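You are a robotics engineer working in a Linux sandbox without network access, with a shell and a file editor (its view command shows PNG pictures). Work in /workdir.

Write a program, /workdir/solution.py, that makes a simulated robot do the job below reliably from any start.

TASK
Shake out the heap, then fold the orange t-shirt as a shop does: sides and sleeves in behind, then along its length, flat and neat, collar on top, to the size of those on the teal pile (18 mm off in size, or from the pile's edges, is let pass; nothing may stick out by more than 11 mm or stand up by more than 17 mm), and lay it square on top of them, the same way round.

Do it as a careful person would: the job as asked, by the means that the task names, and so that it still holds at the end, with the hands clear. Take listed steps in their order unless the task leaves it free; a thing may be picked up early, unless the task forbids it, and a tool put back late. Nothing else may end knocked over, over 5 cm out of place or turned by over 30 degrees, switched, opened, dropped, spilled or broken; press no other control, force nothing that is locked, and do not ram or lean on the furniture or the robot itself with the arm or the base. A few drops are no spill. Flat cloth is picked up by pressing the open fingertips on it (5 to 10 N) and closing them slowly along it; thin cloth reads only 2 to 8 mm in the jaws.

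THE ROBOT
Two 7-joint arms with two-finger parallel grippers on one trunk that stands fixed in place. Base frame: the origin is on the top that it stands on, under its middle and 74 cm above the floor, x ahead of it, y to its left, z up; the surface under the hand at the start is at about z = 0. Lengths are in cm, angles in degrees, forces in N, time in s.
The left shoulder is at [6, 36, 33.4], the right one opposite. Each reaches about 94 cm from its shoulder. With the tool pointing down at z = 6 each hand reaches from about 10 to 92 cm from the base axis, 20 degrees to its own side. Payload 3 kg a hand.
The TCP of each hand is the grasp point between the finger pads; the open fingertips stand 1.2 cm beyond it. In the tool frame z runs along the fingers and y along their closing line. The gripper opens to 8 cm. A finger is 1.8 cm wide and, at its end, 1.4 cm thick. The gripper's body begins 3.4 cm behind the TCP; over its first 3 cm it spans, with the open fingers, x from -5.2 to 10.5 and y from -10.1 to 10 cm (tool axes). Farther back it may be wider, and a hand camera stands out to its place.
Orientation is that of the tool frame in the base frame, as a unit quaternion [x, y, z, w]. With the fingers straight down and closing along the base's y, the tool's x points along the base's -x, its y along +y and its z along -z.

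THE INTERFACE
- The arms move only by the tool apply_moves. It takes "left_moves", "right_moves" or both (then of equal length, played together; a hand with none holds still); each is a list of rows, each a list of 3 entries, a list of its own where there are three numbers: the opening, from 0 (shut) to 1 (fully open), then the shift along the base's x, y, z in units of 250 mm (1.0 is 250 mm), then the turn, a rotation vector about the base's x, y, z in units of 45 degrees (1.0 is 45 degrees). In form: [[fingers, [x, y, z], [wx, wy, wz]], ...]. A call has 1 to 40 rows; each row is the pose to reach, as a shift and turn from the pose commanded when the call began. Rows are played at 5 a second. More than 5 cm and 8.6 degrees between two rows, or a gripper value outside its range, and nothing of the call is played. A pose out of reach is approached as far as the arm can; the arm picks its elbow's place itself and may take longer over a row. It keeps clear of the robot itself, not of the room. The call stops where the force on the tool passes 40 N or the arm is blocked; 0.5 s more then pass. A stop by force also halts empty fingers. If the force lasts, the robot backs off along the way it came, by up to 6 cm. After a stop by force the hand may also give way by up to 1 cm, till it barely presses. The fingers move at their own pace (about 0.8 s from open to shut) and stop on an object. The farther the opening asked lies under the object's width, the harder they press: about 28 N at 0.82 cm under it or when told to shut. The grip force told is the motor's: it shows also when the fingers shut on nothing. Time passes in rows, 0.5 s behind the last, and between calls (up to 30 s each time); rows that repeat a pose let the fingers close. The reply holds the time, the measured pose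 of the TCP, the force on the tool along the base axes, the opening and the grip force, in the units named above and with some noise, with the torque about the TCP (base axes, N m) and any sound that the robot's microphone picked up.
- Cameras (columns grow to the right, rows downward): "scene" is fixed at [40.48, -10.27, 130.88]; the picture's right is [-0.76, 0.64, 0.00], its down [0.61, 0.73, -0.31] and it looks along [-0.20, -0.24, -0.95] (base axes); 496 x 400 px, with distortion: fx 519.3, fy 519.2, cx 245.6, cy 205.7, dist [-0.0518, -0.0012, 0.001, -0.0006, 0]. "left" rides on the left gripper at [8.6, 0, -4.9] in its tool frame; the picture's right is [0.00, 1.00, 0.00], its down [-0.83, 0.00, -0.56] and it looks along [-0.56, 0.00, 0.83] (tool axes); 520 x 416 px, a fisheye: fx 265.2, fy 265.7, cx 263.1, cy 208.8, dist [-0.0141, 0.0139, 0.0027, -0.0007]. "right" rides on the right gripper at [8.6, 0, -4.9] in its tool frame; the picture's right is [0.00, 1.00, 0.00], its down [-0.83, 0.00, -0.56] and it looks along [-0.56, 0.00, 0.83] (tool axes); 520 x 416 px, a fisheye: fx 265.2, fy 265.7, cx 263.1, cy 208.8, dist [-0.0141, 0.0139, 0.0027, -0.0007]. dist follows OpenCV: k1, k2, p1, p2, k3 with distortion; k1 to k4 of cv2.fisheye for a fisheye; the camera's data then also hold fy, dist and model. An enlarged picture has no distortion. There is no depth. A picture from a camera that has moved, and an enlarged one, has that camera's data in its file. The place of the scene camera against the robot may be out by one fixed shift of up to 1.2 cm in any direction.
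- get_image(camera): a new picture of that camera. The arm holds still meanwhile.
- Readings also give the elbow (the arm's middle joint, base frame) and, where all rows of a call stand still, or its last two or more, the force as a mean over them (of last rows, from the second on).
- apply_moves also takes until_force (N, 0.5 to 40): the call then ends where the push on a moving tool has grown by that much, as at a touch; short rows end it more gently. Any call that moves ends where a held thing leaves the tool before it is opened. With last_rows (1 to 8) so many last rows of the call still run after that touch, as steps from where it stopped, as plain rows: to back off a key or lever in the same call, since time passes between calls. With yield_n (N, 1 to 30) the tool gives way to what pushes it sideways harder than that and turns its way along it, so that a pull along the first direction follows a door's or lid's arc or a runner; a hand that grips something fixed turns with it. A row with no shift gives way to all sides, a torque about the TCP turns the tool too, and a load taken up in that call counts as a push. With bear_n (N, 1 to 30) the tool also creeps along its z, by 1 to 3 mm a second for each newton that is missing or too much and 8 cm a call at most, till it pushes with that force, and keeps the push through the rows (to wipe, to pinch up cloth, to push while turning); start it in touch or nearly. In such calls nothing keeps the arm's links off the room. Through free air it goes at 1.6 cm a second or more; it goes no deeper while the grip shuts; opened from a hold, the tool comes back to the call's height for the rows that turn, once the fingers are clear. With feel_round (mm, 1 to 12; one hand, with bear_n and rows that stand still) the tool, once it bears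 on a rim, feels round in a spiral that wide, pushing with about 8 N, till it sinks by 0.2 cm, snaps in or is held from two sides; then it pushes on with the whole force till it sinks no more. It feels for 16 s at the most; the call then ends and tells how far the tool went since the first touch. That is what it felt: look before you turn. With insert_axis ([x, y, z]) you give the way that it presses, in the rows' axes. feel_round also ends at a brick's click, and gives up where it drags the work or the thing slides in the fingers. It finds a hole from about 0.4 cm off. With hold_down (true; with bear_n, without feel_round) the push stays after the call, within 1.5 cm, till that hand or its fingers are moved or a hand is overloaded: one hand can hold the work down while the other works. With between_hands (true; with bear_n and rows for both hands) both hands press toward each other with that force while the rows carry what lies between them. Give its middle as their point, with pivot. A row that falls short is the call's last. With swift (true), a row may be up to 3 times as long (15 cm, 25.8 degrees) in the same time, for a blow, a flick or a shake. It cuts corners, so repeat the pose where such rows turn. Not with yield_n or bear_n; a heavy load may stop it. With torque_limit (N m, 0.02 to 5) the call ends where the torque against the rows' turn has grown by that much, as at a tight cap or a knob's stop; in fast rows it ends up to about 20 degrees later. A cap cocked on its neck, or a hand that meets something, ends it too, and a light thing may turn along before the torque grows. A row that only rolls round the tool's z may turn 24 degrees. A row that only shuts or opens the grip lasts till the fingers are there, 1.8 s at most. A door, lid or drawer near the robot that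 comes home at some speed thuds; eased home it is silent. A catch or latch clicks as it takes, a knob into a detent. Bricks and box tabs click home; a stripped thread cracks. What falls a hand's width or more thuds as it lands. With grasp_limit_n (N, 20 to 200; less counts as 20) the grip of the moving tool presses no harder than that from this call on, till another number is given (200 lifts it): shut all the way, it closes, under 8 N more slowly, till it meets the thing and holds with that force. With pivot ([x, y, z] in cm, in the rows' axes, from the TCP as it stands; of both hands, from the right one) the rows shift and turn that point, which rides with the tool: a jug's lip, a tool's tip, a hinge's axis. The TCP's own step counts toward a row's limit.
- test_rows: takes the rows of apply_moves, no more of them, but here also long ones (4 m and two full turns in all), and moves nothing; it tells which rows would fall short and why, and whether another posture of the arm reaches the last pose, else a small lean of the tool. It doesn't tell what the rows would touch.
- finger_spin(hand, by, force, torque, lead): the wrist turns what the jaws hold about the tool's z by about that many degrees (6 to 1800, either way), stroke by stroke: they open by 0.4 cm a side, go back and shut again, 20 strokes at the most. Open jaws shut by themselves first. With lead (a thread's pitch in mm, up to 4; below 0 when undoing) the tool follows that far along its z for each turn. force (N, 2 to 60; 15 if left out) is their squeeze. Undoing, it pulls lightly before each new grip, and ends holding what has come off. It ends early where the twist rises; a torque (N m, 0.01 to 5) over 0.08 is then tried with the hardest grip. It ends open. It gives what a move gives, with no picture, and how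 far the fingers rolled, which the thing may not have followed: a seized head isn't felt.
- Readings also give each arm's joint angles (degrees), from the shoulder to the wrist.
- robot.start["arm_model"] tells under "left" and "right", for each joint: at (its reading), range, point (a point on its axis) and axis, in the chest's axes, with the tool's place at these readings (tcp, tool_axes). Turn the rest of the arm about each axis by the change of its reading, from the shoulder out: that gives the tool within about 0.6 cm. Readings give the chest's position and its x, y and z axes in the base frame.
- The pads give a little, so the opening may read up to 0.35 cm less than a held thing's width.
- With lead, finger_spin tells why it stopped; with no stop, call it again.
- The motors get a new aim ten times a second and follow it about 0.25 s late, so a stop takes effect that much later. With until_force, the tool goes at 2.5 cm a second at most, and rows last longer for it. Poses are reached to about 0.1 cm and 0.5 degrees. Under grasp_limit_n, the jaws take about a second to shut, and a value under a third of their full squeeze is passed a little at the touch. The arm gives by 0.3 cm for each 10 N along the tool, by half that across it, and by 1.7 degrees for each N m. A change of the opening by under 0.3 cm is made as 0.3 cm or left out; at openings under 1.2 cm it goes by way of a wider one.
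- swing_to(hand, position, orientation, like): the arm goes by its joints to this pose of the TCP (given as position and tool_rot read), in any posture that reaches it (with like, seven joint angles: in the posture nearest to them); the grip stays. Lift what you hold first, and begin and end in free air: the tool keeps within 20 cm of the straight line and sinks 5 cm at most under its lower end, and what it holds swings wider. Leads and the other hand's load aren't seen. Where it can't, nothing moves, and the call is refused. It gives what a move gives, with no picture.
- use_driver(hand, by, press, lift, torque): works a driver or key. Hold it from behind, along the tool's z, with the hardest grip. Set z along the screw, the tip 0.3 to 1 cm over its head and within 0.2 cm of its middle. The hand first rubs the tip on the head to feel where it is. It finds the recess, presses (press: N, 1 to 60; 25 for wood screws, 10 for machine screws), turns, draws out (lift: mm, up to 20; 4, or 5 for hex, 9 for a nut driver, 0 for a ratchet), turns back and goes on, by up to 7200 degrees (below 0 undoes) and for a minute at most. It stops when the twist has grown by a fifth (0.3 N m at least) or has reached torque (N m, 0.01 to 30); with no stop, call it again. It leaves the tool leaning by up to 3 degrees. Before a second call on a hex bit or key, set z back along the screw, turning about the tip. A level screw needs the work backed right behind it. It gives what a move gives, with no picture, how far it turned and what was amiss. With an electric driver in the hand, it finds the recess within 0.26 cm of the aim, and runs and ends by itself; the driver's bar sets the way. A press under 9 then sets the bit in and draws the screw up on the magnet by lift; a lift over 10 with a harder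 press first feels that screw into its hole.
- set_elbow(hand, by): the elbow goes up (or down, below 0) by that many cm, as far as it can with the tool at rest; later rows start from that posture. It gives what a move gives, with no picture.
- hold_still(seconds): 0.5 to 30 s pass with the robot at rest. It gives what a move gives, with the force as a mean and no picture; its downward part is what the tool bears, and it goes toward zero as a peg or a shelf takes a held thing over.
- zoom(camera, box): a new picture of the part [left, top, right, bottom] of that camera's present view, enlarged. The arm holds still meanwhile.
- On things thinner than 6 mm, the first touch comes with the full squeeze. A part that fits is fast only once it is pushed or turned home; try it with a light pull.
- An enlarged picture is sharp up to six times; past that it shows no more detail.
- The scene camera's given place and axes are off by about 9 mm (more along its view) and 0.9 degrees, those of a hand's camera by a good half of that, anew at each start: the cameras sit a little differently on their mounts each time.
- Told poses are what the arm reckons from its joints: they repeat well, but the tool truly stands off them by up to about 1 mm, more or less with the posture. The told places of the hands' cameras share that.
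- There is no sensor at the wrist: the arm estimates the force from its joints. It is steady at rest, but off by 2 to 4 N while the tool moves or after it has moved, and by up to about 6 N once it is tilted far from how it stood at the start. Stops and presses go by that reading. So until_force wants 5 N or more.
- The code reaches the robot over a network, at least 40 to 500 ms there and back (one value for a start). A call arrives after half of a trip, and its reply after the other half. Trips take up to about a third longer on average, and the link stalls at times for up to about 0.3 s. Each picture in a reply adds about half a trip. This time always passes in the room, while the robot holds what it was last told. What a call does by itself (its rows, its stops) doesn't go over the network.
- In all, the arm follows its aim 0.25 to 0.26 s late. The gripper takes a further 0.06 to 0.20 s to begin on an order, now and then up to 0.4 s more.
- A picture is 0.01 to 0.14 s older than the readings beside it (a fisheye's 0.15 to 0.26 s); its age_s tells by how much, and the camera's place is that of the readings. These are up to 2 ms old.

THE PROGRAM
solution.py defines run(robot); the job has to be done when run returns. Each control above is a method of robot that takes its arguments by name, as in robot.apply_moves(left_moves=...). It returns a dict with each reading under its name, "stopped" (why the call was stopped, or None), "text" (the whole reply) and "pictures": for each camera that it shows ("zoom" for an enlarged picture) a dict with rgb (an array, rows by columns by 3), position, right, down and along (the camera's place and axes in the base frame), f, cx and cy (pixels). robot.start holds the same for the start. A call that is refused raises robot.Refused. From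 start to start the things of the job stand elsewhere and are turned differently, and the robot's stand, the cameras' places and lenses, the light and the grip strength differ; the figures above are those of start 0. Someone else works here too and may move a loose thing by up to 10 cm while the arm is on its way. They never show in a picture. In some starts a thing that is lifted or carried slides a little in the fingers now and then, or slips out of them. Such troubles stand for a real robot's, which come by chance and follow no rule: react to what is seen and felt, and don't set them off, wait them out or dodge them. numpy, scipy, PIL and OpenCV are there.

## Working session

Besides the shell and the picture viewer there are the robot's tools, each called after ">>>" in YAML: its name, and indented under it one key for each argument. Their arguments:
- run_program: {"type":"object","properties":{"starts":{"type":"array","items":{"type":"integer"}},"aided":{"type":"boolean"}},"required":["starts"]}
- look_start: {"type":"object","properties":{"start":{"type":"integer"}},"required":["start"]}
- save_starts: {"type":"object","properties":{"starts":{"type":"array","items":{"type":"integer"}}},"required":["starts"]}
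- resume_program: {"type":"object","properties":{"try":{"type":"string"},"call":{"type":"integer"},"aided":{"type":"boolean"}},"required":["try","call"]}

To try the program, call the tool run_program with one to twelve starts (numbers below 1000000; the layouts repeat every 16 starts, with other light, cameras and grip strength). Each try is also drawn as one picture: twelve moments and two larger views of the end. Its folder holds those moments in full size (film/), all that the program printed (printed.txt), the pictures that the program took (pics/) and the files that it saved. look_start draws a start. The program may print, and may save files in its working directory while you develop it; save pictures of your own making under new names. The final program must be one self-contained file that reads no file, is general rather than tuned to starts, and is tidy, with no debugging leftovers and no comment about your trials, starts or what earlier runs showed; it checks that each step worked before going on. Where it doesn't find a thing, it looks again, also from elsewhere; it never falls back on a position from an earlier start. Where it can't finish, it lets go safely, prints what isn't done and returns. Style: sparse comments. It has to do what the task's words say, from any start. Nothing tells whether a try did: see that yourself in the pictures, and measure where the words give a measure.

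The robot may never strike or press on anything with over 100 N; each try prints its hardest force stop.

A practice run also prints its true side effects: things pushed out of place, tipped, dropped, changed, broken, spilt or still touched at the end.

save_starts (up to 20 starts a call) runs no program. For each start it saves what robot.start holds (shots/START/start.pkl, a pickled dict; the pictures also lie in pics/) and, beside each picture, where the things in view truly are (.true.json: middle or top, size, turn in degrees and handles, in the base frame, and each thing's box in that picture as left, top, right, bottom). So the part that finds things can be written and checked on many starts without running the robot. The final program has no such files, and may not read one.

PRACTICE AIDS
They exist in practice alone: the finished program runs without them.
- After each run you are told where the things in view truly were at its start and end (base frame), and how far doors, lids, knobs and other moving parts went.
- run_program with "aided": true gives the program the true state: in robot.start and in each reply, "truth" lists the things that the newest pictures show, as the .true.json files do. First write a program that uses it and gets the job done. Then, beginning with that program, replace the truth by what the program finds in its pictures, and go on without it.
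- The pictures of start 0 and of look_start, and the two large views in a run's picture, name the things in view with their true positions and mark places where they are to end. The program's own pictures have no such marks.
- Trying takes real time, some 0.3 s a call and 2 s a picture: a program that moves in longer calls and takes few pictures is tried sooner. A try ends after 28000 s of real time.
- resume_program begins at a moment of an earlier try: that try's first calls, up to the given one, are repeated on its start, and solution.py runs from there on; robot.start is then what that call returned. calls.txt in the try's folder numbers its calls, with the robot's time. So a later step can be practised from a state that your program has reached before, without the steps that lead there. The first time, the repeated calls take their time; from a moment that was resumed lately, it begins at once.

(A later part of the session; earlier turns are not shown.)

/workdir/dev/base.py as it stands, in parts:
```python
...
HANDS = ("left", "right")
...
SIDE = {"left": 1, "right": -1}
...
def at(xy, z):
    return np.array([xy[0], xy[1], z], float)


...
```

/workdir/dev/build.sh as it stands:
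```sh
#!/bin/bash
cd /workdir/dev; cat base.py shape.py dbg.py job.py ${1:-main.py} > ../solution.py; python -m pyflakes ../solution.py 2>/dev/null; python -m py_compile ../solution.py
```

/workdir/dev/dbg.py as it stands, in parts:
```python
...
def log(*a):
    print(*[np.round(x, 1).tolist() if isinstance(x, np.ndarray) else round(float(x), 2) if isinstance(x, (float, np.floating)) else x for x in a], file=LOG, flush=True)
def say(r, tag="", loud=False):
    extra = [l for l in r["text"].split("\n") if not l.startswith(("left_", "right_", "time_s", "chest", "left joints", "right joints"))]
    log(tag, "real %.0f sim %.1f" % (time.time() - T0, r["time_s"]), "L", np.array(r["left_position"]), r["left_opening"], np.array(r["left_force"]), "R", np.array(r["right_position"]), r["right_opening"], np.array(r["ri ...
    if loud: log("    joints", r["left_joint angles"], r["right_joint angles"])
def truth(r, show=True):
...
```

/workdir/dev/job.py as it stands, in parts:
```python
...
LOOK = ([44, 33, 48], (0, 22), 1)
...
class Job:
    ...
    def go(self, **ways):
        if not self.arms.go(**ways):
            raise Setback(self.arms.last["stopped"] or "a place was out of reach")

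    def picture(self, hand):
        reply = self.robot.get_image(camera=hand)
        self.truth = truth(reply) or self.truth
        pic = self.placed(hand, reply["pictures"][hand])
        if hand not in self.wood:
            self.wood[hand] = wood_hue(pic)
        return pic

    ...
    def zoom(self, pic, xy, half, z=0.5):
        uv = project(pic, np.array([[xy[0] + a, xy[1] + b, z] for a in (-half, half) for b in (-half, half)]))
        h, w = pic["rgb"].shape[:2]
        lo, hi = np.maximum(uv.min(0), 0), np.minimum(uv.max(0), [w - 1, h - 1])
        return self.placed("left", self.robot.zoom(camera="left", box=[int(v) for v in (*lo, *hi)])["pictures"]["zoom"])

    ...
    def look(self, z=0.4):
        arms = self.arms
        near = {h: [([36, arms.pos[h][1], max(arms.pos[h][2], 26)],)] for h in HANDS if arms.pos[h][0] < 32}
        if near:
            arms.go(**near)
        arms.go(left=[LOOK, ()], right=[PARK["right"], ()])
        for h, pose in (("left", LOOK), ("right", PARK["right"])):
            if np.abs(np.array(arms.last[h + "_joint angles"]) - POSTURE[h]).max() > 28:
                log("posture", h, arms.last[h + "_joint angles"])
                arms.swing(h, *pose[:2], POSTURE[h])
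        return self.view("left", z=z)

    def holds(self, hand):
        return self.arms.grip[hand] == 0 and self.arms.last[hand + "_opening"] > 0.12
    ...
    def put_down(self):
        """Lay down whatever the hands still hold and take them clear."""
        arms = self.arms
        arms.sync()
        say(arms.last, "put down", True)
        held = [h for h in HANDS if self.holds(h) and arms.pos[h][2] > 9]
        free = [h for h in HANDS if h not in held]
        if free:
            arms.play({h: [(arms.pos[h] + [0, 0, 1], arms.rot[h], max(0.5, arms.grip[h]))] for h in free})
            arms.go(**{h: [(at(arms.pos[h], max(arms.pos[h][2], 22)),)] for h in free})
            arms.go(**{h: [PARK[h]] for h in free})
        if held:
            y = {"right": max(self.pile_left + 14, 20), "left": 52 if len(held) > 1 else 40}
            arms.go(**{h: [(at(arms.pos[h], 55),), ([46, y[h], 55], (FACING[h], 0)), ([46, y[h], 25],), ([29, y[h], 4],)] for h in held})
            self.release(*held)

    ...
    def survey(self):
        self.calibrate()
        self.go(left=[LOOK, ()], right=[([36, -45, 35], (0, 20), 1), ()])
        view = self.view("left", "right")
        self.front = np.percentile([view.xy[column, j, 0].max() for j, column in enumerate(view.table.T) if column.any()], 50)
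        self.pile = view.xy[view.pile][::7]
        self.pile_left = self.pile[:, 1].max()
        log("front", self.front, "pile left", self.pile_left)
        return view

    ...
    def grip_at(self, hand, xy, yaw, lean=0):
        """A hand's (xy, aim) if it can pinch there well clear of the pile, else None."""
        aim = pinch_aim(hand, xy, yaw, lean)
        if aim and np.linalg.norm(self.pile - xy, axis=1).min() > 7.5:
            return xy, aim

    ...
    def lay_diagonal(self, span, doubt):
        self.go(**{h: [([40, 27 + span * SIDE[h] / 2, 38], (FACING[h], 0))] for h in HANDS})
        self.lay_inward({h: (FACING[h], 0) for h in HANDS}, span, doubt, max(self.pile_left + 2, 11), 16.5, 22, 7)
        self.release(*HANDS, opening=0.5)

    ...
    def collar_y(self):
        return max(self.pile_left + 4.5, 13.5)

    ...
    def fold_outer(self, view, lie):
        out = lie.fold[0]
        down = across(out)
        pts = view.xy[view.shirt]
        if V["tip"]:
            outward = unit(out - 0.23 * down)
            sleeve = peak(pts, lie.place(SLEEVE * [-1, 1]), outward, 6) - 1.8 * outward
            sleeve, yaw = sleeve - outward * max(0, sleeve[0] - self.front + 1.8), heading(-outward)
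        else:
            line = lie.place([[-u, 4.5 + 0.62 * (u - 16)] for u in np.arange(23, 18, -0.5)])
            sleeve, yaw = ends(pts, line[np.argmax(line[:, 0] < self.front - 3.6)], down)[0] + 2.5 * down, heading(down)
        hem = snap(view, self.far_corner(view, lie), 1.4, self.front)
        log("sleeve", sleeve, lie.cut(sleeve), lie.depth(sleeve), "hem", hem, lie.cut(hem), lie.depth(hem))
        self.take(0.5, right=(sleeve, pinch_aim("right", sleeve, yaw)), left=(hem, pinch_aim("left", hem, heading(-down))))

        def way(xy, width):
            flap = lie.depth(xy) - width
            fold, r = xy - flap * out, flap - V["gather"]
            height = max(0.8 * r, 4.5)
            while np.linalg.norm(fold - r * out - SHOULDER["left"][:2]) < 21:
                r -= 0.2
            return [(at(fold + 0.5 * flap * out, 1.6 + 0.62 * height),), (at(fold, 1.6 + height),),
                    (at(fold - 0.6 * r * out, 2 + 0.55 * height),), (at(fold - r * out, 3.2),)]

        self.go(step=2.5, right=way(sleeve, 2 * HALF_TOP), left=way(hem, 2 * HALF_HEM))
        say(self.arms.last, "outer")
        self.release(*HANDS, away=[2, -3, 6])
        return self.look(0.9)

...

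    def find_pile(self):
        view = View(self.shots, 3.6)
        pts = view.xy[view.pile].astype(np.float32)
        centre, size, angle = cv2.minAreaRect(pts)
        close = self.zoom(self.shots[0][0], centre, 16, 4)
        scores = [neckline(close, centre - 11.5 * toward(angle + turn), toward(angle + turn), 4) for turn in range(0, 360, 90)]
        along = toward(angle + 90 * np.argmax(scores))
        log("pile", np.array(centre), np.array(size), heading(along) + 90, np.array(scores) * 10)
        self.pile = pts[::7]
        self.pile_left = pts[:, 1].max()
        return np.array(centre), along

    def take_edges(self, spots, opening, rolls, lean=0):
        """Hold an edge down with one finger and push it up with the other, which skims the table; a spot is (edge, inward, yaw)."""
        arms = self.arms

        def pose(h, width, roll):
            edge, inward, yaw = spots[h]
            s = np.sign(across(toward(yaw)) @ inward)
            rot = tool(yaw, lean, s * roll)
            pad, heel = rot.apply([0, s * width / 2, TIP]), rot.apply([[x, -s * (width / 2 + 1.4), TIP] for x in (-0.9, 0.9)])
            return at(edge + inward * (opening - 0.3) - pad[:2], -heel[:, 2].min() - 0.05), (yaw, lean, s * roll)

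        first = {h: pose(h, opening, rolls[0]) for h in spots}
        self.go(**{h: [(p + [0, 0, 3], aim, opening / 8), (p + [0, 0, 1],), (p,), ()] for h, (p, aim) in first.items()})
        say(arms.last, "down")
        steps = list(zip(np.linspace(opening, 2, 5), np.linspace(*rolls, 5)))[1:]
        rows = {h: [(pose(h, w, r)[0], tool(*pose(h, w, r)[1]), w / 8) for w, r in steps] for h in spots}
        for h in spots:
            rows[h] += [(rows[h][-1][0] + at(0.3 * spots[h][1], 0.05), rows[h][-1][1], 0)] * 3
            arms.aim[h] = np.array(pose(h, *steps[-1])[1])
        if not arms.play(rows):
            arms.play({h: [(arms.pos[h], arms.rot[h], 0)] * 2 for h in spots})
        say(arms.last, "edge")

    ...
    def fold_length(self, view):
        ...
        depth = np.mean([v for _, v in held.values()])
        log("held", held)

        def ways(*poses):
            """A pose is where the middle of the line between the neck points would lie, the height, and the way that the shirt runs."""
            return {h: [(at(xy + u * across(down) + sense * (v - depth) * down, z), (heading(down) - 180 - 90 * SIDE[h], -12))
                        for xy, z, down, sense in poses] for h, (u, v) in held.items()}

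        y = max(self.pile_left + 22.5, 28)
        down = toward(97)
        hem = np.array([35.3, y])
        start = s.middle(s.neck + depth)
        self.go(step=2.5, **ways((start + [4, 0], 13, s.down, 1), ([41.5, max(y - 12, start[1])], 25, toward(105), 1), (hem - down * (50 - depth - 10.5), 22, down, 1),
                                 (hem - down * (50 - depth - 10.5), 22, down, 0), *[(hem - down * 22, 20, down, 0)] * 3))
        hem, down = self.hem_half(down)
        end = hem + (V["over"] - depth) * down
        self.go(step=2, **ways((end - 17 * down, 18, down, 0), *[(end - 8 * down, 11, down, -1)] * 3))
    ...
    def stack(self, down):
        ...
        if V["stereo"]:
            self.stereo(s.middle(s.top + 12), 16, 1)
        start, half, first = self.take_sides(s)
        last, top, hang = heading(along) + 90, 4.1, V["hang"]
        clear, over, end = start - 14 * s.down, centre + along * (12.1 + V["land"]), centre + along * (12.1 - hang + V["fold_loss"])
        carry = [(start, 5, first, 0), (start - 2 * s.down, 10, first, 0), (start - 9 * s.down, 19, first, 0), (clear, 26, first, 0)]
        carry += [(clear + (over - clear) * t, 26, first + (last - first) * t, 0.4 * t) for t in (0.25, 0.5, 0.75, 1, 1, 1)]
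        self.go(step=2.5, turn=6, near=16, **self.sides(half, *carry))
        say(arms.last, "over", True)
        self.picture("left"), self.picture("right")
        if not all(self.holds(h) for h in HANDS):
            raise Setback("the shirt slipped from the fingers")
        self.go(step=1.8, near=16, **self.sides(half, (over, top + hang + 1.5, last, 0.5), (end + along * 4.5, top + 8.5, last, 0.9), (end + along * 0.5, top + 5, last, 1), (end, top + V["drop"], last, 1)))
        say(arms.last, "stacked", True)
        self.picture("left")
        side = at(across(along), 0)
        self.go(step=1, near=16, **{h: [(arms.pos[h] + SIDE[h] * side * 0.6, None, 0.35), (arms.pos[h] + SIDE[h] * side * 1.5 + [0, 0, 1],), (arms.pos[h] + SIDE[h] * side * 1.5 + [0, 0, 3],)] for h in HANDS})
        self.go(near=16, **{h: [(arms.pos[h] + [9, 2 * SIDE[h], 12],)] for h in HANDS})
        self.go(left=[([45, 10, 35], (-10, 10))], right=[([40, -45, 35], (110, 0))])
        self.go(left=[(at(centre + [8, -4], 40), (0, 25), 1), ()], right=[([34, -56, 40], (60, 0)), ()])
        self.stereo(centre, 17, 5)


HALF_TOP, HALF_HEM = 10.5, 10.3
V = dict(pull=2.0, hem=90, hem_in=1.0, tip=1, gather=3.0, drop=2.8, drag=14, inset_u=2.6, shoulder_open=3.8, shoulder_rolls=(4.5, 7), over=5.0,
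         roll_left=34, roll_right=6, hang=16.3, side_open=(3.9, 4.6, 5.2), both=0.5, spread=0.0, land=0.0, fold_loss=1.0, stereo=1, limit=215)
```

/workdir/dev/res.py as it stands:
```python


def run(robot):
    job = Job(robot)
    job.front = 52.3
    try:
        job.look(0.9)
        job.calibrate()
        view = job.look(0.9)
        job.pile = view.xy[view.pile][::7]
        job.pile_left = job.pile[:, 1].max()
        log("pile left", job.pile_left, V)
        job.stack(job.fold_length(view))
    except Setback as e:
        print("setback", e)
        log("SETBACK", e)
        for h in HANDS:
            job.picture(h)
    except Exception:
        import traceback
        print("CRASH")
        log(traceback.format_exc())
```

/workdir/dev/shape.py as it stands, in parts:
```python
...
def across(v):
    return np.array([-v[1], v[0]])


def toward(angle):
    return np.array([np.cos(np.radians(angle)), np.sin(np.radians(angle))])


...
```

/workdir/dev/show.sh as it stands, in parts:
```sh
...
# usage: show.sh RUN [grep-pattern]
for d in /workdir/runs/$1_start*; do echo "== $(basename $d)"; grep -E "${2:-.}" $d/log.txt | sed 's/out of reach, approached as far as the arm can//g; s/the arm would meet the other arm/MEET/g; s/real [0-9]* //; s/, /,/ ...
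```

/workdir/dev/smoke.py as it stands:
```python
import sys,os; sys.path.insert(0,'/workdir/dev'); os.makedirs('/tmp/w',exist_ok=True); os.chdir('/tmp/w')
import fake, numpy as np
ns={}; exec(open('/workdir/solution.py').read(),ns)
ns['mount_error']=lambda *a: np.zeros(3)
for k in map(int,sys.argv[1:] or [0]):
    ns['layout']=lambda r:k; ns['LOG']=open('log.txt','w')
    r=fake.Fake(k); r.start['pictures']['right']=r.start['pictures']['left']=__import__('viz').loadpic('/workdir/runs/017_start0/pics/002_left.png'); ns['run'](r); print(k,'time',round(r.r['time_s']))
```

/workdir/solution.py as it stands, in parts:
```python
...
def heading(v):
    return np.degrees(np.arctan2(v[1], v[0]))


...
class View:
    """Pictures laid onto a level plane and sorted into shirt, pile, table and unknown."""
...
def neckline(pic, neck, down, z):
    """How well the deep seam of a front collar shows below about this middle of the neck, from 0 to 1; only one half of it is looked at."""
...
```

```bash
cd /workdir; tail -8 runs/034_start2/log.txt | cut -c1-250; tail -5 runs/034_start2/calls.txt; grep -h -A1 "^stacked" runs/034_*/log.txt | grep joints; grep -E "sim" runs/034_start15/log.txt | awk '{for(i=1;i<=NF;i++) if($i=="sim") printf "%s:%s ", $1, $(i+1)}'
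```

```text
stacked real 294 sim 221.0 L [25.1, 1.6, 6.9] 0.0 [1.5, 0.7, 2.0] R [26.5, -14.2, 6.9] 0.0 [0.9, -1.2, -0.5] 
    joints [20.8, 14.3, 37.9, 151.4, 117.1, 17.8, -56.7] [114.6, -72.0, -104.0, 161.1, -82.4, 63.3, -97.4]
   truth [[26.6, -38.1, 0.3], [28.3, -46.6, 2.0], [16.1, -47.0, 0.1], [33.9, -40.0, 0.1], [21.4, -54.7, 0.3]] open 0.17 top 13.2
SHORT real 297 sim 222.4 L [25.0, 2.2, 6.9] 2.79 [-0.1, 1.5, 0.5] R [26.6, -14.4, 6.8] 2.79 [-0.8, -1.0, -2.4] 
    joints [20.3, 13.6, 37.8, 152.4, 116.8, 18.4, -56.7] [113.8, -72.6, -104.0, 161.3, -82.7, 64.0, -97.8]
SETBACK a place was out of reach
   truth [[26.6, -38.1, 0.3], [28.3, -46.6, 2.0], [16.1, -47.0, 0.1], [33.9, -40.0, 0.1], [21.4, -54.7, 0.3]] open 0.17 top 13.2
   truth [[26.6, -38.1, 0.3], [28.3, -46.6, 2.0], [16.1, -47.0, 0.1], [33.9, -40.0, 0.1], [21.4, -54.7, 0.3]] open 0.17 top 13.2
98 221.0 s apply_moves
99 221.1 s get_image
100 222.4 s apply_moves
101 222.4 s get_image
102 222.6 s get_image
    joints [30.9, 16.4, 29.5, 145.3, 151.2, 13.4, -71.5] [127.5, -37.9, -106.7, 155.8, -52.6, 40.6, -134.8]
    joints [9.2, 20.6, 44.3, 147.3, 76.9, 19.3, -39.3] [73.2, -1.4, -24.8, 171.2, 51.7, 17.7, -170.6]
    joints [25.7, 14.6, 34.8, 149.1, 161.0, 14.8, -79.2] [131.4, -37.6, -107.0, 156.1, -52.2, 39.6, -134.2]
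    joints [5.5, 31.0, 53.3, 141.6, 66.7, 7.8, -27.0] [-20.5, -7.3, 61.4, 173.7, 57.3, 24.4, -186.4]
    joints [6.5, 29.8, 44.5, 137.9, 45.3, 20.9, -20.8] [-7.9, -4.0, 49.6, 173.1, 59.9, 20.1, -176.3]
    joints [0.3, 37.3, 58.1, 139.0, 70.5, -0.7, -26.8] [107.3, -28.4, -102.7, 166.1, -46.6, 28.7, -129.1]
    joints [71.0, 21.7, -1.3, 132.6, 156.6, 10.4, -57.5] [108.5, -46.7, -102.4, 158.4, -64.1, 51.9, -145.1]
    joints [20.8, 14.3, 37.9, 151.4, 117.1, 17.8, -56.7] [114.6, -72.0, -104.0, 161.1, -82.4, 63.3, -97.4]
    joints [1.5, 37.9, 58.3, 138.7, 68.3, -1.7, -23.7] [106.0, -20.5, -98.8, 169.0, -32.6, 23.6, -140.2]
    joints [19.0, 13.8, 36.6, 151.0, 128.3, 16.3, -60.4] [135.2, -35.0, -109.9, 155.1, -47.3, 34.8, -127.3]
    joints [28.1, 15.2, 33.3, 148.2, 164.1, 14.8, -80.7] [130.6, -36.7, -106.9, 156.8, -51.7, 39.2, -135.8]
    joints [25.3, 14.2, 36.9, 150.4, 155.5, 15.5, -75.7] [129.2, -36.5, -105.6, 159.9, -53.3, 36.6, -128.1]
pinch:16.9 lifted:18.4 pinch:44.8 shaken:59.7 laid:66.1 swing:80.5 swing:86.0 pinch:93.2 lifted:94.7 shaken:105.3 laid:111.5 pinch:129.2 lifted:130.8 shaken:138.8 laid:145.3 pinch:161.0 outer:164.9 swing:179.4 swing:183.4 down:188.3 edge:190.6 up:191.9 folded:205.9 swing:218.0 down:229.9 edge:232.2 up:233.7 down:238.3 edge:240.5 up:241.8 over:251.3 stacked:256.7 
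```

```bash
cd /workdir; python - <<'E'
s=open('dev/dbg.py').read()
s=s.replace('''    if loud: log(''','''    if tag == "SHORT": log("    text", " | ".join(l for l in extra if "reach" in l or "stop" in l)[:400])
    if loud: log(''')
open('dev/dbg.py','w').write(s)
E
cat > /tmp/r.py <<'E'


def run(robot):
    job = Job(robot); arms = job.arms
    say(arms.last, "start", True); print(arms.last["text"])
    arms.grip = {h: 0 for h in HANDS}
    side = at(across(toward(5.4)), 0)
    for name, f in (("plan", lambda h: [(side * SIDE[h] * 0.6, 0.35), (side * SIDE[h] * 1.5 + [0, 0, 1], 0.35), (side * SIDE[h] * 1.5 + [0, 0, 3], 0.35)]), ("up", lambda h: [(np.array([0, 0, 0.]), 0.35), (np.array([0, 0, 3.]), 0.35)])):
        r = robot.test_rows(**{h + "_moves": [[g, (d / 25).tolist(), [0, 0, 0]] for d, g in f(h)] for h in HANDS})
        print(name, r["text"][:600])
    arms.go(step=1, near=16, **{h: [(arms.pos[h] + SIDE[h] * side * 0.6, None, 0.35), (arms.pos[h] + SIDE[h] * side * 1.5 + [0, 0, 1],), (arms.pos[h] + SIDE[h] * side * 1.5 + [0, 0, 3],)] for h in HANDS})
    print(arms.last["text"])
E
cp /tmp/r.py dev/tmp.py; dev/build.sh tmp.py
```

```text
(no output)
```

>>> resume_program:
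  try: "034_start2"
  call: 98
  aided: true

```text
start 2: the program ran to its end; ended at 222 s after 3 calls; force stops 0; side effects: none; picture: runs/035_start2/film.png
truly, at the start (base frame, cm): orange t-shirt middle [26.2, -45.4, 3.6], its own corners (two of the hem, then the upper outer ends) [[26.6, -38.1, 0.3], [28.3, -46.6, 2.0], [16.1, -47.0, 0.1], [33.9, -40.0, 0.1]], the middle of its top edge [21.4, -54.7, 0.3], 17% lying open; folded teal t-shirt middle [28.8, -6.2, 3.1], turned 95.0 degrees; folded teal t-shirt middle [27.6, -7.0, 1.0], turned 93.0 degrees
truly, at the end (base frame, cm): orange t-shirt middle [26.2, -45.4, 3.6], its own corners (two of the hem, then the upper outer ends) [[26.6, -38.1, 0.3], [28.3, -46.6, 2.0], [16.1, -47.0, 0.1], [33.9, -40.0, 0.1]], the middle of its top edge [21.4, -54.7, 0.3], 17% lying open; folded teal t-shirt middle [28.8, -6.2, 3.1], turned 95.0 degrees; folded teal t-shirt middle [27.6, -7.0, 1.0], turned 93.0 degrees
time_s: 221.0
left_position: [25.08, 1.55, 6.86]
left_tool_rot: [-0.018, 0.953, -0.295, -0.067]
left_force: [1.5, 0.7, 2.0]
left_moment: [0.09, -0.33, 0.04]
left_opening: 0.0
left_grip_force: 32.6
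left_joint angles: [20.8, 14.3, 37.9, 151.4, 117.1, 17.8, -56.7]
left_elbow: [17.4, 26.29, 62.4]
right_position: [26.55, -14.2, 6.85]
right_tool_rot: [0.991, 0.053, -0.117, -0.048]
right_force: [0.9, -1.2, -0.5]
right_moment: [0.1, 0.1, 0.24]
right_opening: 0.0
right_grip_force: 29.7
right_joint angles: [114.6, -72.0, -104.0, 161.1, -82.4, 63.3, -97.4]
right_elbow: [26.0, -60.6, 41.3]
left joints allow a turn about the tool's z of: [150.0, -240.0]
right joints allow a turn about the tool's z of: [160.0, -110.0]
chest position: [0.0, 0.0, 33.4]
chest axes: [[1.0, 0.0, 0.0], [0.0, 1.0, 0.0], [0.0, 0.0, 1.0]]
plan right hand would fall short: row 1, 2, 3 (row 1: the arm would meet the robot's body; short by 0.3 cm and 0.0 degrees; another posture of the arm reaches the last pose)
up right hand would fall short: row 2 (row 2: the arm would meet the robot's body; short by 2.5 cm and 0.0 degrees; another posture of the arm reaches the last pose)
time_s: 222.4
left_position: [25.01, 2.18, 6.88]
left_tool_rot: [-0.018, 0.953, -0.295, -0.067]
left_force: [0.4, 0.8, 1.1]
left_moment: [0.08, -0.04, -0.09]
left_opening: 2.79
left_grip_force: 0.0
left_joint angles: [20.3, 13.5, 37.8, 152.4, 116.9, 18.5, -56.7]
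left_elbow: [17.1, 26.51, 62.6]
right_position: [26.62, -14.44, 6.84]
right_tool_rot: [0.991, 0.053, -0.117, -0.048]
right_force: [-1.0, -1.1, -2.4]
right_moment: [-0.01, 0.03, 0.17]
right_opening: 2.79
right_grip_force: 0.1
right_joint angles: [113.8, -72.6, -103.9, 161.3, -82.7, 64.0, -97.8]
right_elbow: [25.68, -60.89, 40.99]
right hand out of reach, approached as far as the arm can: row 1 (row 1: the arm would meet the robot's body; short by 0.3 cm and 0.0 degrees)
left joints allow a turn about the tool's z of: [150.0, -240.0]
right joints allow a turn about the tool's z of: [10.0, -110.0]
chest position: [0.0, 0.0, 33.4]
chest axes: [[1.0, 0.0, 0.0], [0.0, 1.0, 0.0], [0.0, 0.0, 1.0]]
```

```bash
cd /workdir; for s in 6 9 11 1 3; do echo == $s; grep -E "^front|^down|^edge|^up|^folded|^laid|^outer" runs/034_start$s/log.txt | sed 's/real [0-9]* //' | cut -c1-150 | head -9; done
```

```text
== 6
front 52.2 pile left 5.8
laid sim 58.0 L [22.0, 61.7, 3.0] 0.0 [-0.9, 0.9, -0.4] R [16.6, 11.0, 2.9] 0.0 [-0.2, 0.2, -0.2] 
laid sim 99.7 L [17.8, 58.0, 3.0] 0.0 [-2.1, -0.6, -0.2] R [19.5, 19.6, 3.0] 0.0 [0.2, -1.0, 0.0] 
laid sim 129.8 L [21.6, 57.3, 3.1] 0.0 [-3.7, -1.3, -0.2] R [16.5, 17.0, 3.0] 0.0 [-1.1, 0.0, -0.1] 
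outer sim 150.0 L [37.6, 57.8, 3.3] 0.0 [-0.9, 0.5, 0.1] R [25.2, 24.6, 3.2] 0.0 [-0.4, -1.0, 0.4] 
down sim 170.8 L [33.1, 14.8, 1.6] 3.69 [-3.3, -1.3, 2.7] R [16.7, 16.8, 1.6] 3.69 [1.9, -1.3, 2.3] 
edge sim 172.8 L [33.3, 15.9, 1.8] 0.0 [-4.2, -3.4, 3.3] R [16.8, 17.8, 1.6] 0.0 [-0.9, -1.4, -0.4] 
up sim 173.9 L [33.2, 15.9, 4.2] 0.0 [-2.9, 1.2, -1.5] R [16.7, 17.9, 4.2] 0.0 [-1.4, -0.3, -1.3] 
folded sim 186.2 L [45.1, 30.0, 3.5] 0.0 [-2.7, -1.4, 0.2] R [29.2, 28.0, 3.3] 0.0 [-1.2, -1.7, 0.1] 
== 9
front 52.2 pile left 4.4
laid sim 64.1 L [22.0, 61.7, 2.9] 0.0 [1.6, 0.5, 0.9] R [16.5, 11.0, 3.0] 0.0 [-0.3, 0.7, 0.5] 
laid sim 104.7 L [17.7, 58.1, 3.0] 0.0 [2.6, 0.0, 0.7] R [19.4, 19.6, 3.0] 0.0 [1.0, 0.9, -0.7] 
laid sim 134.6 L [21.5, 57.3, 3.0] 0.0 [1.3, -0.8, -0.1] R [16.5, 17.1, 3.0] 0.0 [0.0, 1.4, -0.2] 
outer sim 158.1 L [37.7, 57.8, 3.3] 0.0 [1.7, -0.8, 0.2] R [25.2, 24.4, 3.2] 0.0 [1.4, 1.7, -0.5] 
down sim 179.3 L [33.0, 14.8, 1.7] 3.7 [1.3, -0.9, 0.2] R [16.8, 16.8, 1.6] 3.73 [0.1, 1.3, -1.5] 
edge sim 181.5 L [33.2, 15.9, 1.8] 0.0 [0.9, -2.4, 3.9] R [16.9, 17.9, 1.7] 0.0 [0.3, 1.8, -0.6] 
up sim 182.7 L [33.2, 16.0, 4.2] 0.0 [0.7, -0.5, 0.3] R [16.9, 17.9, 4.2] 0.0 [0.3, 1.6, 0.4] 
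folded sim 195.9 L [45.1, 29.7, 3.4] 0.0 [1.8, -0.5, 0.1] R [29.3, 27.7, 3.4] 0.0 [-0.8, 1.0, 0.4] 
== 11
front 52.2 pile left 5.4
laid sim 66.0 L [22.0, 61.7, 3.0] 0.0 [0.3, -0.2, -0.6] R [16.5, 11.1, 3.0] 0.0 [0.2, 1.0, 0.4] 
laid sim 112.9 L [17.7, 58.0, 3.0] 0.0 [-0.1, -0.4, -0.4] R [19.5, 19.6, 3.0] 0.0 [0.2, 0.0, -0.3] 
laid sim 147.8 L [21.4, 57.4, 3.0] 0.0 [-0.1, -0.5, -0.1] R [16.4, 17.1, 3.0] 0.0 [0.5, -1.1, -0.6] 
outer sim 169.1 L [37.6, 57.8, 3.2] 0.0 [0.6, 0.2, -0.7] R [25.3, 24.6, 3.2] 0.0 [-0.1, 1.2, 1.0] 
down sim 190.7 L [33.1, 14.8, 1.7] 3.98 [-0.1, -0.8, -0.2] R [16.8, 16.7, 1.6] 3.71 [-0.3, -1.2, 1.8] 
edge sim 193.0 L [33.2, 15.9, 1.8] 0.0 [-0.2, -1.8, 2.7] R [16.9, 17.9, 1.7] 0.0 [0.2, -0.6, -0.7] 
up sim 194.2 L [33.2, 16.0, 4.2] 0.0 [0.0, 0.7, -1.0] R [16.9, 17.9, 4.2] 0.0 [-0.8, -1.1, -2.1] 
folded sim 207.9 L [45.1, 29.7, 3.4] 0.0 [1.1, 0.8, -0.5] R [29.4, 27.7, 3.4] 0.0 [-0.6, 1.6, -0.4] 
== 1
front 52.2 pile left 4.0
laid sim 58.0 L [22.0, 61.7, 3.0] 0.0 [-2.1, -0.5, 0.2] R [16.5, 11.0, 3.0] 0.0 [0.7, 1.9, 0.8] 
laid sim 99.2 L [17.8, 57.9, 3.0] 0.0 [0.3, -0.7, -1.9] R [19.5, 19.5, 3.0] 0.0 [0.4, 0.3, 0.6] 
laid sim 128.7 L [21.5, 57.3, 3.0] 0.0 [-2.4, -0.8, -2.2] R [16.5, 17.0, 3.0] 0.0 [-0.8, 0.0, 0.5] 
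outer sim 147.8 L [37.6, 57.8, 3.2] 0.0 [-0.8, 0.5, -3.0] R [25.2, 24.5, 3.2] 0.0 [0.0, -2.3, 1.4] 
down sim 167.7 L [33.0, 14.8, 1.7] 3.97 [-1.5, -1.0, -1.6] R [16.8, 16.8, 1.7] 3.69 [0.7, 1.3, 1.7] 
edge sim 169.7 L [33.2, 16.0, 1.6] 0.0 [0.2, -1.4, -3.6] R [16.9, 17.9, 1.7] 0.0 [-0.4, -0.5, -0.6] 
up sim 170.7 L [33.2, 16.0, 4.2] 0.0 [-1.6, -2.1, -1.0] R [16.8, 17.9, 4.2] 0.0 [0.8, 1.4, -1.0] 
folded sim 183.2 L [45.1, 29.7, 3.4] 0.0 [-1.4, -0.8, -1.9] R [29.3, 27.8, 3.4] 0.0 [1.6, 0.3, -0.2] 
== 3
front 52.2 pile left -3.6
laid sim 60.9 L [22.0, 61.6, 3.0] 0.0 [0.8, -1.3, -1.2] R [16.6, 11.0, 3.0] 0.0 [1.0, -0.6, 1.6] 
laid sim 98.8 L [17.8, 58.0, 3.0] 0.0 [1.7, -0.2, -1.7] R [19.5, 19.5, 3.0] 0.0 [0.9, -0.7, -0.7] 
laid sim 130.3 L [21.5, 57.3, 3.0] 0.0 [1.5, 0.2, -3.8] R [16.5, 17.0, 2.9] 0.0 [0.0, 0.1, 0.2] 
outer sim 150.1 L [37.6, 57.9, 3.1] 0.0 [-0.2, 0.8, -1.6] R [25.3, 24.4, 3.1] 0.0 [0.2, 0.2, 0.2] 
down sim 170.7 L [33.0, 14.8, 1.6] 3.71 [0.5, 0.2, 4.2] R [16.7, 16.7, 1.6] 3.71 [-1.1, 0.8, 1.2] 
edge sim 172.8 L [33.1, 16.0, 1.7] 0.0 [-0.3, -0.1, -1.6] R [16.9, 17.9, 1.8] 0.0 [-0.5, -0.2, 0.7] 
up sim 173.9 L [33.1, 15.9, 4.2] 0.0 [-1.2, 1.3, -2.7] R [16.9, 17.9, 4.2] 0.0 [-0.5, 1.5, -0.6] 
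folded sim 187.0 L [45.1, 29.7, 3.4] 0.0 [-0.2, -1.4, -1.9] R [29.3, 27.8, 3.5] 0.0 [0.4, 0.6, 0.1] 
```

```bash
cd /workdir; python - <<'E'
s=open('dev/job.py').read()
s=s.replace('''        self.pile = view.xy[view.pile][::7]
        self.pile_left = self.pile[:, 1].max()
        log("front"''','''        self.pile_outline()
        log("front"''')
a=s.index('    def find_pile'); b=s.index('    def take_edges')
s=s[:a]+'''    def pile_outline(self):
        view = View(self.shots, 3.6)
        pts = view.xy[view.pile].astype(np.float32)
        self.pile, self.pile_left = pts[::7], pts[:, 1].max()
        return cv2.minAreaRect(pts)

    def find_pile(self):
        """The pile's middle, and the direction from its collar to its fold."""
        centre, size, angle = self.pile_outline()
        along = toward(angle + 90 * (size[1] > size[0]))
        close = self.zoom(self.shots[0][0], centre, 16, 4)
        scores = [neckline(close, centre - 11.5 * d, d, 4) for d in (along, -along)]
        along *= np.sign(scores[0] - scores[1])
        log("pile", np.array(centre), np.array(size), heading(along) + 90, np.array(scores) * 10)
        return np.array(centre), along

'''+s[b:]
s=s.replace("max(self.pile_left + 2, 11)","max(self.pile_left + 1.5, 11)").replace("max(self.pile_left + 4.5, 13.5)","max(self.pile_left + 5, 13.5)").replace("max(self.pile_left + 22.5, 28)","max(self.pile_left + 23, 28)").replace("max(self.pile_left + 14, 20)","max(self.pile_left + 11, 20)").replace(".min() > 7.5:",".min() > 6.5:")
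s=s.replace("shoulder_rolls=(4.5, 7)","shoulder_rolls=(4.5, 5.5)")
s=s.replace('''        say(arms.last, "over", True)
''','''        say(arms.last, "over", True)
        if arms.last["right_elbow"][2] < 57:
            arms.last = self.robot.set_elbow(hand="right", by=25)
            say(arms.last, "elbow", True)
''')
s=s.replace('''        self.go(step=1, near=16, **{h: [(arms.pos[h] + SIDE[h] * side * 0.6''','''        arms.go(step=1, near=16, **{h: [(arms.pos[h] + SIDE[h] * side * 0.6''')
s=s.replace('''        return self.view("left", z=z)

''','''        view = self.view("left", z=z)
        if not view.shirt.any() or view.xy[view.shirt][:, 1].min() < self.pile_left - 5:
            view = self.look_wide()
        return view

    def look_wide(self):
        self.go(left=[LOOK, ()], right=[([36, -45, 35], (0, 20), 1), ()])
        return self.view("left", "right")

''')
s=s.replace('''        self.go(left=[LOOK, ()], right=[([36, -45, 35], (0, 20), 1), ()])
        view = self.view("left", "right")
        self.front''','''        view = self.look_wide()
        self.front''')
s=s.replace("stereo=1, limit=215","stereo=1, limit=230")
open('dev/job.py','w').write(s)
s=open('dev/res.py').read()
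s=s.replace('''        job.look(0.9)
''','''        job.pile_left = 0
        job.look(0.9)
''').replace('''        job.pile = view.xy[view.pile][::7]
        job.pile_left = job.pile[:, 1].max()
''','''        job.pile_outline()
''')
open('dev/res.py','w').write(s)
E
dev/build.sh dry.py; python dev/smoke.py 1; tail -3 /tmp/w/log.txt | cut -c1-200; dev/build.sh; tail -22 solution.py
```

```text
1 time 207
    joints [38.7, 20.8, 4.4, 87.5, -1.5, 71.8, 43.4] [-20.3, -20.9, 0.0, 140.8, 0.0, 60.1, -20.3]
stacked real 3 sim 198.8 L [31.9, -0.8, 6.9] 0.4 [0.0, 0.0, 0.0] R [26.1, -15.4, 6.9] 0.4 [0.0, 0.0, 0.0] 
    joints [38.7, 20.8, 4.4, 87.5, -1.5, 71.8, 43.4] [-20.3, -20.9, 0.0, 140.8, 0.0, 60.1, -20.3]

def variants(k):
    pass


def run(robot):
    k = layout(robot)
    variants(k)
    log("layout", k, "V", V)
    job = Job(robot)
    try:
        view = job.fold_outer(*job.open_out(job.survey()))
        job.stack(job.fold_length(view))
    except Setback as e:
        print("setback", e)
        log("SETBACK", e)
        for h in HANDS:
            job.picture(h)
    except Exception:
        import traceback
        print("CRASH")
        log(traceback.format_exc())
```

```bash
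cd /workdir; python - <<'E'
s=open('dev/job.py').read()
s=s.replace('''        say(self.arms.last, "outer")
''','''        say(self.arms.last, "outer")
        self.picture("left"), self.picture("right")
''')
open('dev/job.py','w').write(s)
E
dev/build.sh
```

```text
(no output)
```

>>> run_program:
  starts: [0,1,3,4,5,6,8,9,10,12,13,15]
  aided: true

```text
start 0: the program ran to its end; ended at 244 s after 102 calls; force stops 0; side effects: none; picture: runs/036_start0/film.png
truly, at the start (base frame, cm): orange t-shirt middle [26.2, -45.4, 3.6], its own corners (two of the hem, then the upper outer ends) [[26.6, -38.1, 0.3], [28.3, -46.6, 2.0], [16.1, -47.0, 0.1], [33.9, -40.0, 0.1]], the middle of its top edge [21.4, -54.7, 0.3], 17% lying open; folded teal t-shirt middle [32.2, -9.6, 3.1], turned 72.0 degrees; folded teal t-shirt middle [31.2, -9.7, 1.0], turned 69.0 degrees
truly, at the end (base frame, cm): orange t-shirt middle [39.1, 31.4, 0.5], its own corners (two of the hem, then the upper outer ends) [[32.0, 53.9, 0.5], [46.9, 52.6, 0.2], [53.6, 19.7, -6.8], [32.9, 16.2, 1.1]], the middle of its top edge [33.0, 13.7, 0.2], 65% lying open
setback the shirt would not lie flat

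start 1: the program ran to its end; ended at 263 s after 119 calls; force stops 0; side effects: none; picture: runs/036_start1/film.png
truly, at the start (base frame, cm): orange t-shirt middle [26.2, -45.4, 3.6], its own corners (two of the hem, then the upper outer ends) [[26.6, -38.1, 0.3], [28.3, -46.6, 2.0], [16.1, -47.0, 0.1], [33.9, -40.0, 0.1]], the middle of its top edge [21.4, -54.7, 0.3], 17% lying open; folded teal t-shirt middle [32.4, -6.4, 3.1], turned 115.0 degrees; folded teal t-shirt middle [31.6, -7.3, 1.0], turned 112.0 degrees
truly, at the end (base frame, cm): orange t-shirt middle [38.6, 26.5, 2.8], its own corners (two of the hem, then the upper outer ends) [[46.0, 33.0, 0.2], [51.2, 25.1, 0.5], [32.7, 25.0, 0.6], [46.4, 24.9, 5.7]], the middle of its top edge [27.2, 19.9, 0.2], 20% lying open
setback the shirt would not lie flat

start 3: the program ran to its end; ended at 249 s after 104 calls; force stops 1, the hardest at 40 N; side effects: none; picture: runs/036_start3/film.png
truly, at the start (base frame, cm): orange t-shirt middle [26.2, -45.4, 3.6], its own corners (two of the hem, then the upper outer ends) [[26.6, -38.1, 0.3], [28.3, -46.6, 2.0], [16.1, -47.0, 0.1], [33.9, -40.0, 0.1]], the middle of its top edge [21.4, -54.7, 0.3], 17% lying open; folded teal t-shirt middle [33.7, -15.7, 3.1], turned 91.0 degrees; folded teal t-shirt middle [32.9, -16.2, 1.0], turned 88.0 degrees
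truly, at the end (base frame, cm): orange t-shirt middle [32.3, 34.3, 0.5], its own corners (two of the hem, then the upper outer ends) [[26.5, 60.1, 0.5], [46.2, 55.0, 0.2], [54.4, 22.4, 0.3], [27.6, 23.0, 0.9]], the middle of its top edge [27.1, 13.7, 0.2], 79% lying open; folded teal t-shirt middle [33.7, -15.7, 3.1], turned 91.0 degrees; folded teal t-shirt middle [32.9, -16.2, 1.0], turned 88.0 degrees
setback the shirt would not lie flat

start 4: the program ran to its end; ended at 263 s after 140 calls; force stops 1, the hardest at 40 N; side effects: none; picture: runs/036_start4/film.png
truly, at the start (base frame, cm): orange t-shirt middle [26.2, -45.4, 3.6], its own corners (two of the hem, then the upper outer ends) [[26.6, -38.1, 0.3], [28.3, -46.6, 2.0], [16.1, -47.0, 0.1], [33.9, -40.0, 0.1]], the middle of its top edge [21.4, -54.7, 0.3], 17% lying open; folded teal t-shirt middle [31.5, -8.3, 3.1], turned 75.0 degrees
truly, at the end (base frame, cm): orange t-shirt middle [33.8, -8.4, 5.4], its own corners (two of the hem, then the upper outer ends) [[24.5, -8.7, 4.7], [24.3, 0.7, 4.7], [41.6, -2.0, 5.3], [30.7, -5.3, 6.4]], the middle of its top edge [22.8, -2.6, 4.3], 27% lying open; folded teal t-shirt middle [31.5, -8.3, 3.1], turned 75.0 degrees; folded teal t-shirt middle [30.6, -8.2, 1.0], turned 72.0 degrees

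start 5: the program ran to its end; ended at 282 s after 134 calls; force stops 1, the hardest at 40 N; side effects: tee is still touched; picture: runs/036_start5/film.png
truly, at the start (base frame, cm): orange t-shirt middle [26.2, -45.4, 3.6], its own corners (two of the hem, then the upper outer ends) [[26.6, -38.1, 0.3], [28.3, -46.6, 2.0], [16.1, -47.0, 0.1], [33.9, -40.0, 0.1]], the middle of its top edge [21.4, -54.7, 0.3], 17% lying open; folded teal t-shirt middle [32.0, -5.3, 3.1], turned 78.0 degrees; folded teal t-shirt middle [31.1, -5.0, 1.0], turned 76.0 degrees
truly, at the end (base frame, cm): orange t-shirt middle [37.2, 21.0, 1.8], its own corners (two of the hem, then the upper outer ends) [[28.4, 30.8, 1.2], [36.4, 26.2, 0.7], [42.2, 22.5, 0.9], [40.6, 21.8, 2.6]], the middle of its top edge [34.8, 34.1, 0.3], 24% lying open; folded teal t-shirt middle [32.0, -5.1, 3.1], turned 78.0 degrees; folded teal t-shirt middle [31.1, -4.9, 1.0], turned 75.0 degrees
setback stopped in row 2 (right hand): the force on the tool passed its limit at 40 N (the readings are from after the stop); the commanded pose is now the measured one

start 6: the program ran to its end; ended at 254 s after 106 calls; force stops 0; side effects: none; picture: runs/036_start6/film.png
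truly, at the start (base frame, cm): orange t-shirt middle [26.2, -45.4, 3.6], its own corners (two of the hem, then the upper outer ends) [[26.6, -38.1, 0.3], [28.3, -46.6, 2.0], [16.1, -47.0, 0.1], [33.9, -40.0, 0.1]], the middle of its top edge [21.4, -54.7, 0.3], 17% lying open; folded teal t-shirt middle [32.5, -4.5, 3.1], turned 107.0 degrees; folded teal t-shirt middle [31.5, -5.8, 1.0], turned 104.0 degrees
truly, at the end (base frame, cm): orange t-shirt middle [30.8, 33.2, 0.5], its own corners (two of the hem, then the upper outer ends) [[20.0, 60.9, 1.2], [48.3, 54.2, 0.2], [51.5, 16.0, 0.4], [29.6, 25.8, 1.1]], the middle of its top edge [23.3, 12.5, 0.3], 81% lying open
setback the shirt would not lie flat

start 8: the program ran to its end; ended at 292 s after 143 calls; force stops 1, the hardest at 40 N; side effects: tee is still touched; picture: runs/036_start8/film.png
truly, at the start (base frame, cm): orange t-shirt middle [26.2, -45.4, 3.6], its own corners (two of the hem, then the upper outer ends) [[26.6, -38.1, 0.3], [28.3, -46.6, 2.0], [16.1, -47.0, 0.1], [33.9, -40.0, 0.1]], the middle of its top edge [21.4, -54.7, 0.3], 17% lying open; folded teal t-shirt middle [29.1, -6.9, 3.1], turned 117.0 degrees; folded teal t-shirt middle [28.4, -7.7, 1.0], turned 114.0 degrees
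truly, at the end (base frame, cm): orange t-shirt middle [42.4, 2.8, 19.3], its own corners (two of the hem, then the upper outer ends) [[33.6, -4.2, 23.8], [38.4, 7.5, 22.8], [43.6, 6.5, 13.2], [43.3, -2.7, 19.9]], the middle of its top edge [37.1, 4.0, 23.7], 15% lying open; folded teal t-shirt middle [29.1, -6.6, 3.1], turned 117.0 degrees; folded teal t-shirt middle [28.4, -7.5, 1.0], turned 114.0 degrees
setback stopped in row 31 (right hand): the force on the tool passed its limit at 40 N (the readings are from after the stop) (hand on the other arm); the commanded pose is now the measured one

start 9: the program ran to its end; ended at 260 s after 108 calls; force stops 0; side effects: none; picture: runs/036_start9/film.png
truly, at the start (base frame, cm): orange t-shirt middle [26.2, -45.4, 3.6], its own corners (two of the hem, then the upper outer ends) [[26.6, -38.1, 0.3], [28.3, -46.6, 2.0], [16.1, -47.0, 0.1], [33.9, -40.0, 0.1]], the middle of its top edge [21.4, -54.7, 0.3], 17% lying open; folded teal t-shirt middle [27.8, -6.1, 3.1], turned 111.0 degrees; folded teal t-shirt middle [27.0, -7.2, 1.0], turned 108.0 degrees
truly, at the end (base frame, cm): orange t-shirt middle [33.8, 40.2, 0.5], its own corners (two of the hem, then the upper outer ends) [[23.0, 63.8, 0.4], [41.7, 62.2, 0.2], [54.3, 35.0, -3.8], [31.3, 26.5, 1.2]], the middle of its top edge [33.9, 19.4, 0.2], 77% lying open
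setback the shirt would not lie flat

start 10: the program ran to its end; ended at 278 s after 130 calls; force stops 1, the hardest at 40 N; side effects: tee is still touched; picture: runs/036_start10/film.png
truly, at the start (base frame, cm): orange t-shirt middle [26.2, -45.4, 3.6], its own corners (two of the hem, then the upper outer ends) [[26.6, -38.1, 0.3], [28.3, -46.6, 2.0], [16.1, -47.0, 0.1], [33.9, -40.0, 0.1]], the middle of its top edge [21.4, -54.7, 0.3], 17% lying open; folded teal t-shirt middle [29.6, -9.3, 3.1], turned 78.0 degrees; folded teal t-shirt middle [28.7, -9.0, 1.0], turned 75.0 degrees
truly, at the end (base frame, cm): orange t-shirt middle [42.9, -5.9, 18.3], its own corners (two of the hem, then the upper outer ends) [[38.1, 4.4, 7.5], [42.0, -0.1, 18.0], [48.9, 1.0, 23.7], [38.9, -10.8, 14.3]], the middle of its top edge [33.3, -2.7, 21.8], 17% lying open; folded teal t-shirt middle [29.6, -9.3, 3.1], turned 78.0 degrees; folded teal t-shirt middle [28.7, -9.0, 1.0], turned 75.0 degrees
setback stopped in row 27 (right hand): the force on the tool passed its limit at 40 N (the readings are from after the stop); the commanded pose is now the measured one

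start 12: the program ran to its end; ended at 276 s after 140 calls; force stops 1, the hardest at 40 N; side effects: tee is still touched; picture: runs/036_start12/film.png
truly, at the start (base frame, cm): orange t-shirt middle [26.2, -45.4, 3.6], its own corners (two of the hem, then the upper outer ends) [[26.6, -38.1, 0.3], [28.3, -46.6, 2.0], [16.1, -47.0, 0.1], [33.9, -40.0, 0.1]], the middle of its top edge [21.4, -54.7, 0.3], 17% lying open; folded teal t-shirt middle [31.0, -14.9, 3.1], turned 82.0 degrees; folded teal t-shirt middle [30.1, -14.5, 1.0], turned 79.0 degrees
truly, at the end (base frame, cm): orange t-shirt middle [35.8, 16.8, 2.1], its own corners (two of the hem, then the upper outer ends) [[30.6, 28.2, 0.4], [38.5, 25.1, 0.6], [36.6, 9.6, 3.2], [34.8, 19.5, 0.5]], the middle of its top edge [35.9, 30.6, 1.3], 23% lying open; folded teal t-shirt middle [31.0, -14.9, 3.1], turned 82.0 degrees; folded teal t-shirt middle [30.1, -14.5, 1.0], turned 79.0 degrees
setback stopped in row 2 (right hand): the force on the tool passed its limit at 40 N (the readings are from after the stop); the commanded pose is now the measured one

start 13: the program ran to its end; ended at 247 s after 107 calls; force stops 0; side effects: none; picture: runs/036_start13/film.png
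truly, at the start (base frame, cm): orange t-shirt middle [26.2, -45.4, 3.6], its own corners (two of the hem, then the upper outer ends) [[26.6, -38.1, 0.3], [28.3, -46.6, 2.0], [16.1, -47.0, 0.1], [33.9, -40.0, 0.1]], the middle of its top edge [21.4, -54.7, 0.3], 17% lying open; folded teal t-shirt middle [32.9, -14.5, 3.1], turned 70.0 degrees; folded teal t-shirt middle [31.9, -14.7, 1.0], turned 67.0 degrees
truly, at the end (base frame, cm): orange t-shirt middle [30.1, 36.2, 0.6], its own corners (two of the hem, then the upper outer ends) [[19.7, 60.7, 0.6], [37.9, 58.8, 0.2], [52.9, 28.8, 0.5], [29.9, 24.7, 2.0]], the middle of its top edge [27.8, 15.7, 0.2], 73% lying open; folded teal t-shirt middle [32.9, -14.5, 3.1], turned 70.0 degrees; folded teal t-shirt middle [31.9, -14.7, 1.0], turned 67.0 degrees
setback the shirt would not lie flat

start 15: the program ran to its end; ended at 311 s after 136 calls; force stops 1, the hardest at 40 N; side effects: tee is still touched; picture: runs/036_start15/film.png
truly, at the start (base frame, cm): orange t-shirt middle [26.2, -45.4, 3.6], its own corners (two of the hem, then the upper outer ends) [[26.6, -38.1, 0.3], [28.3, -46.6, 2.0], [16.1, -47.0, 0.1], [33.9, -40.0, 0.1]], the middle of its top edge [21.4, -54.7, 0.3], 17% lying open; folded teal t-shirt middle [32.2, -14.9, 3.1], turned 121.0 degrees; folded teal t-shirt middle [31.6, -15.8, 1.0], turned 118.0 degrees
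truly, at the end (base frame, cm): orange t-shirt middle [43.8, -7.0, 17.9], its own corners (two of the hem, then the upper outer ends) [[41.5, -12.3, 20.7], [34.8, -7.0, 19.9], [40.7, 0.5, 15.7], [41.5, -6.2, 21.3]], the middle of its top edge [34.5, -9.4, 20.3], 15% lying open; folded teal t-shirt middle [32.2, -14.9, 3.1], turned 121.0 degrees; folded teal t-shirt middle [31.6, -15.8, 1.0], turned 118.0 degrees
setback stopped in row 3 (left hand): the force on the tool passed its limit at 40 N (the readings are from after the stop); the commanded pose is now the measured one
```

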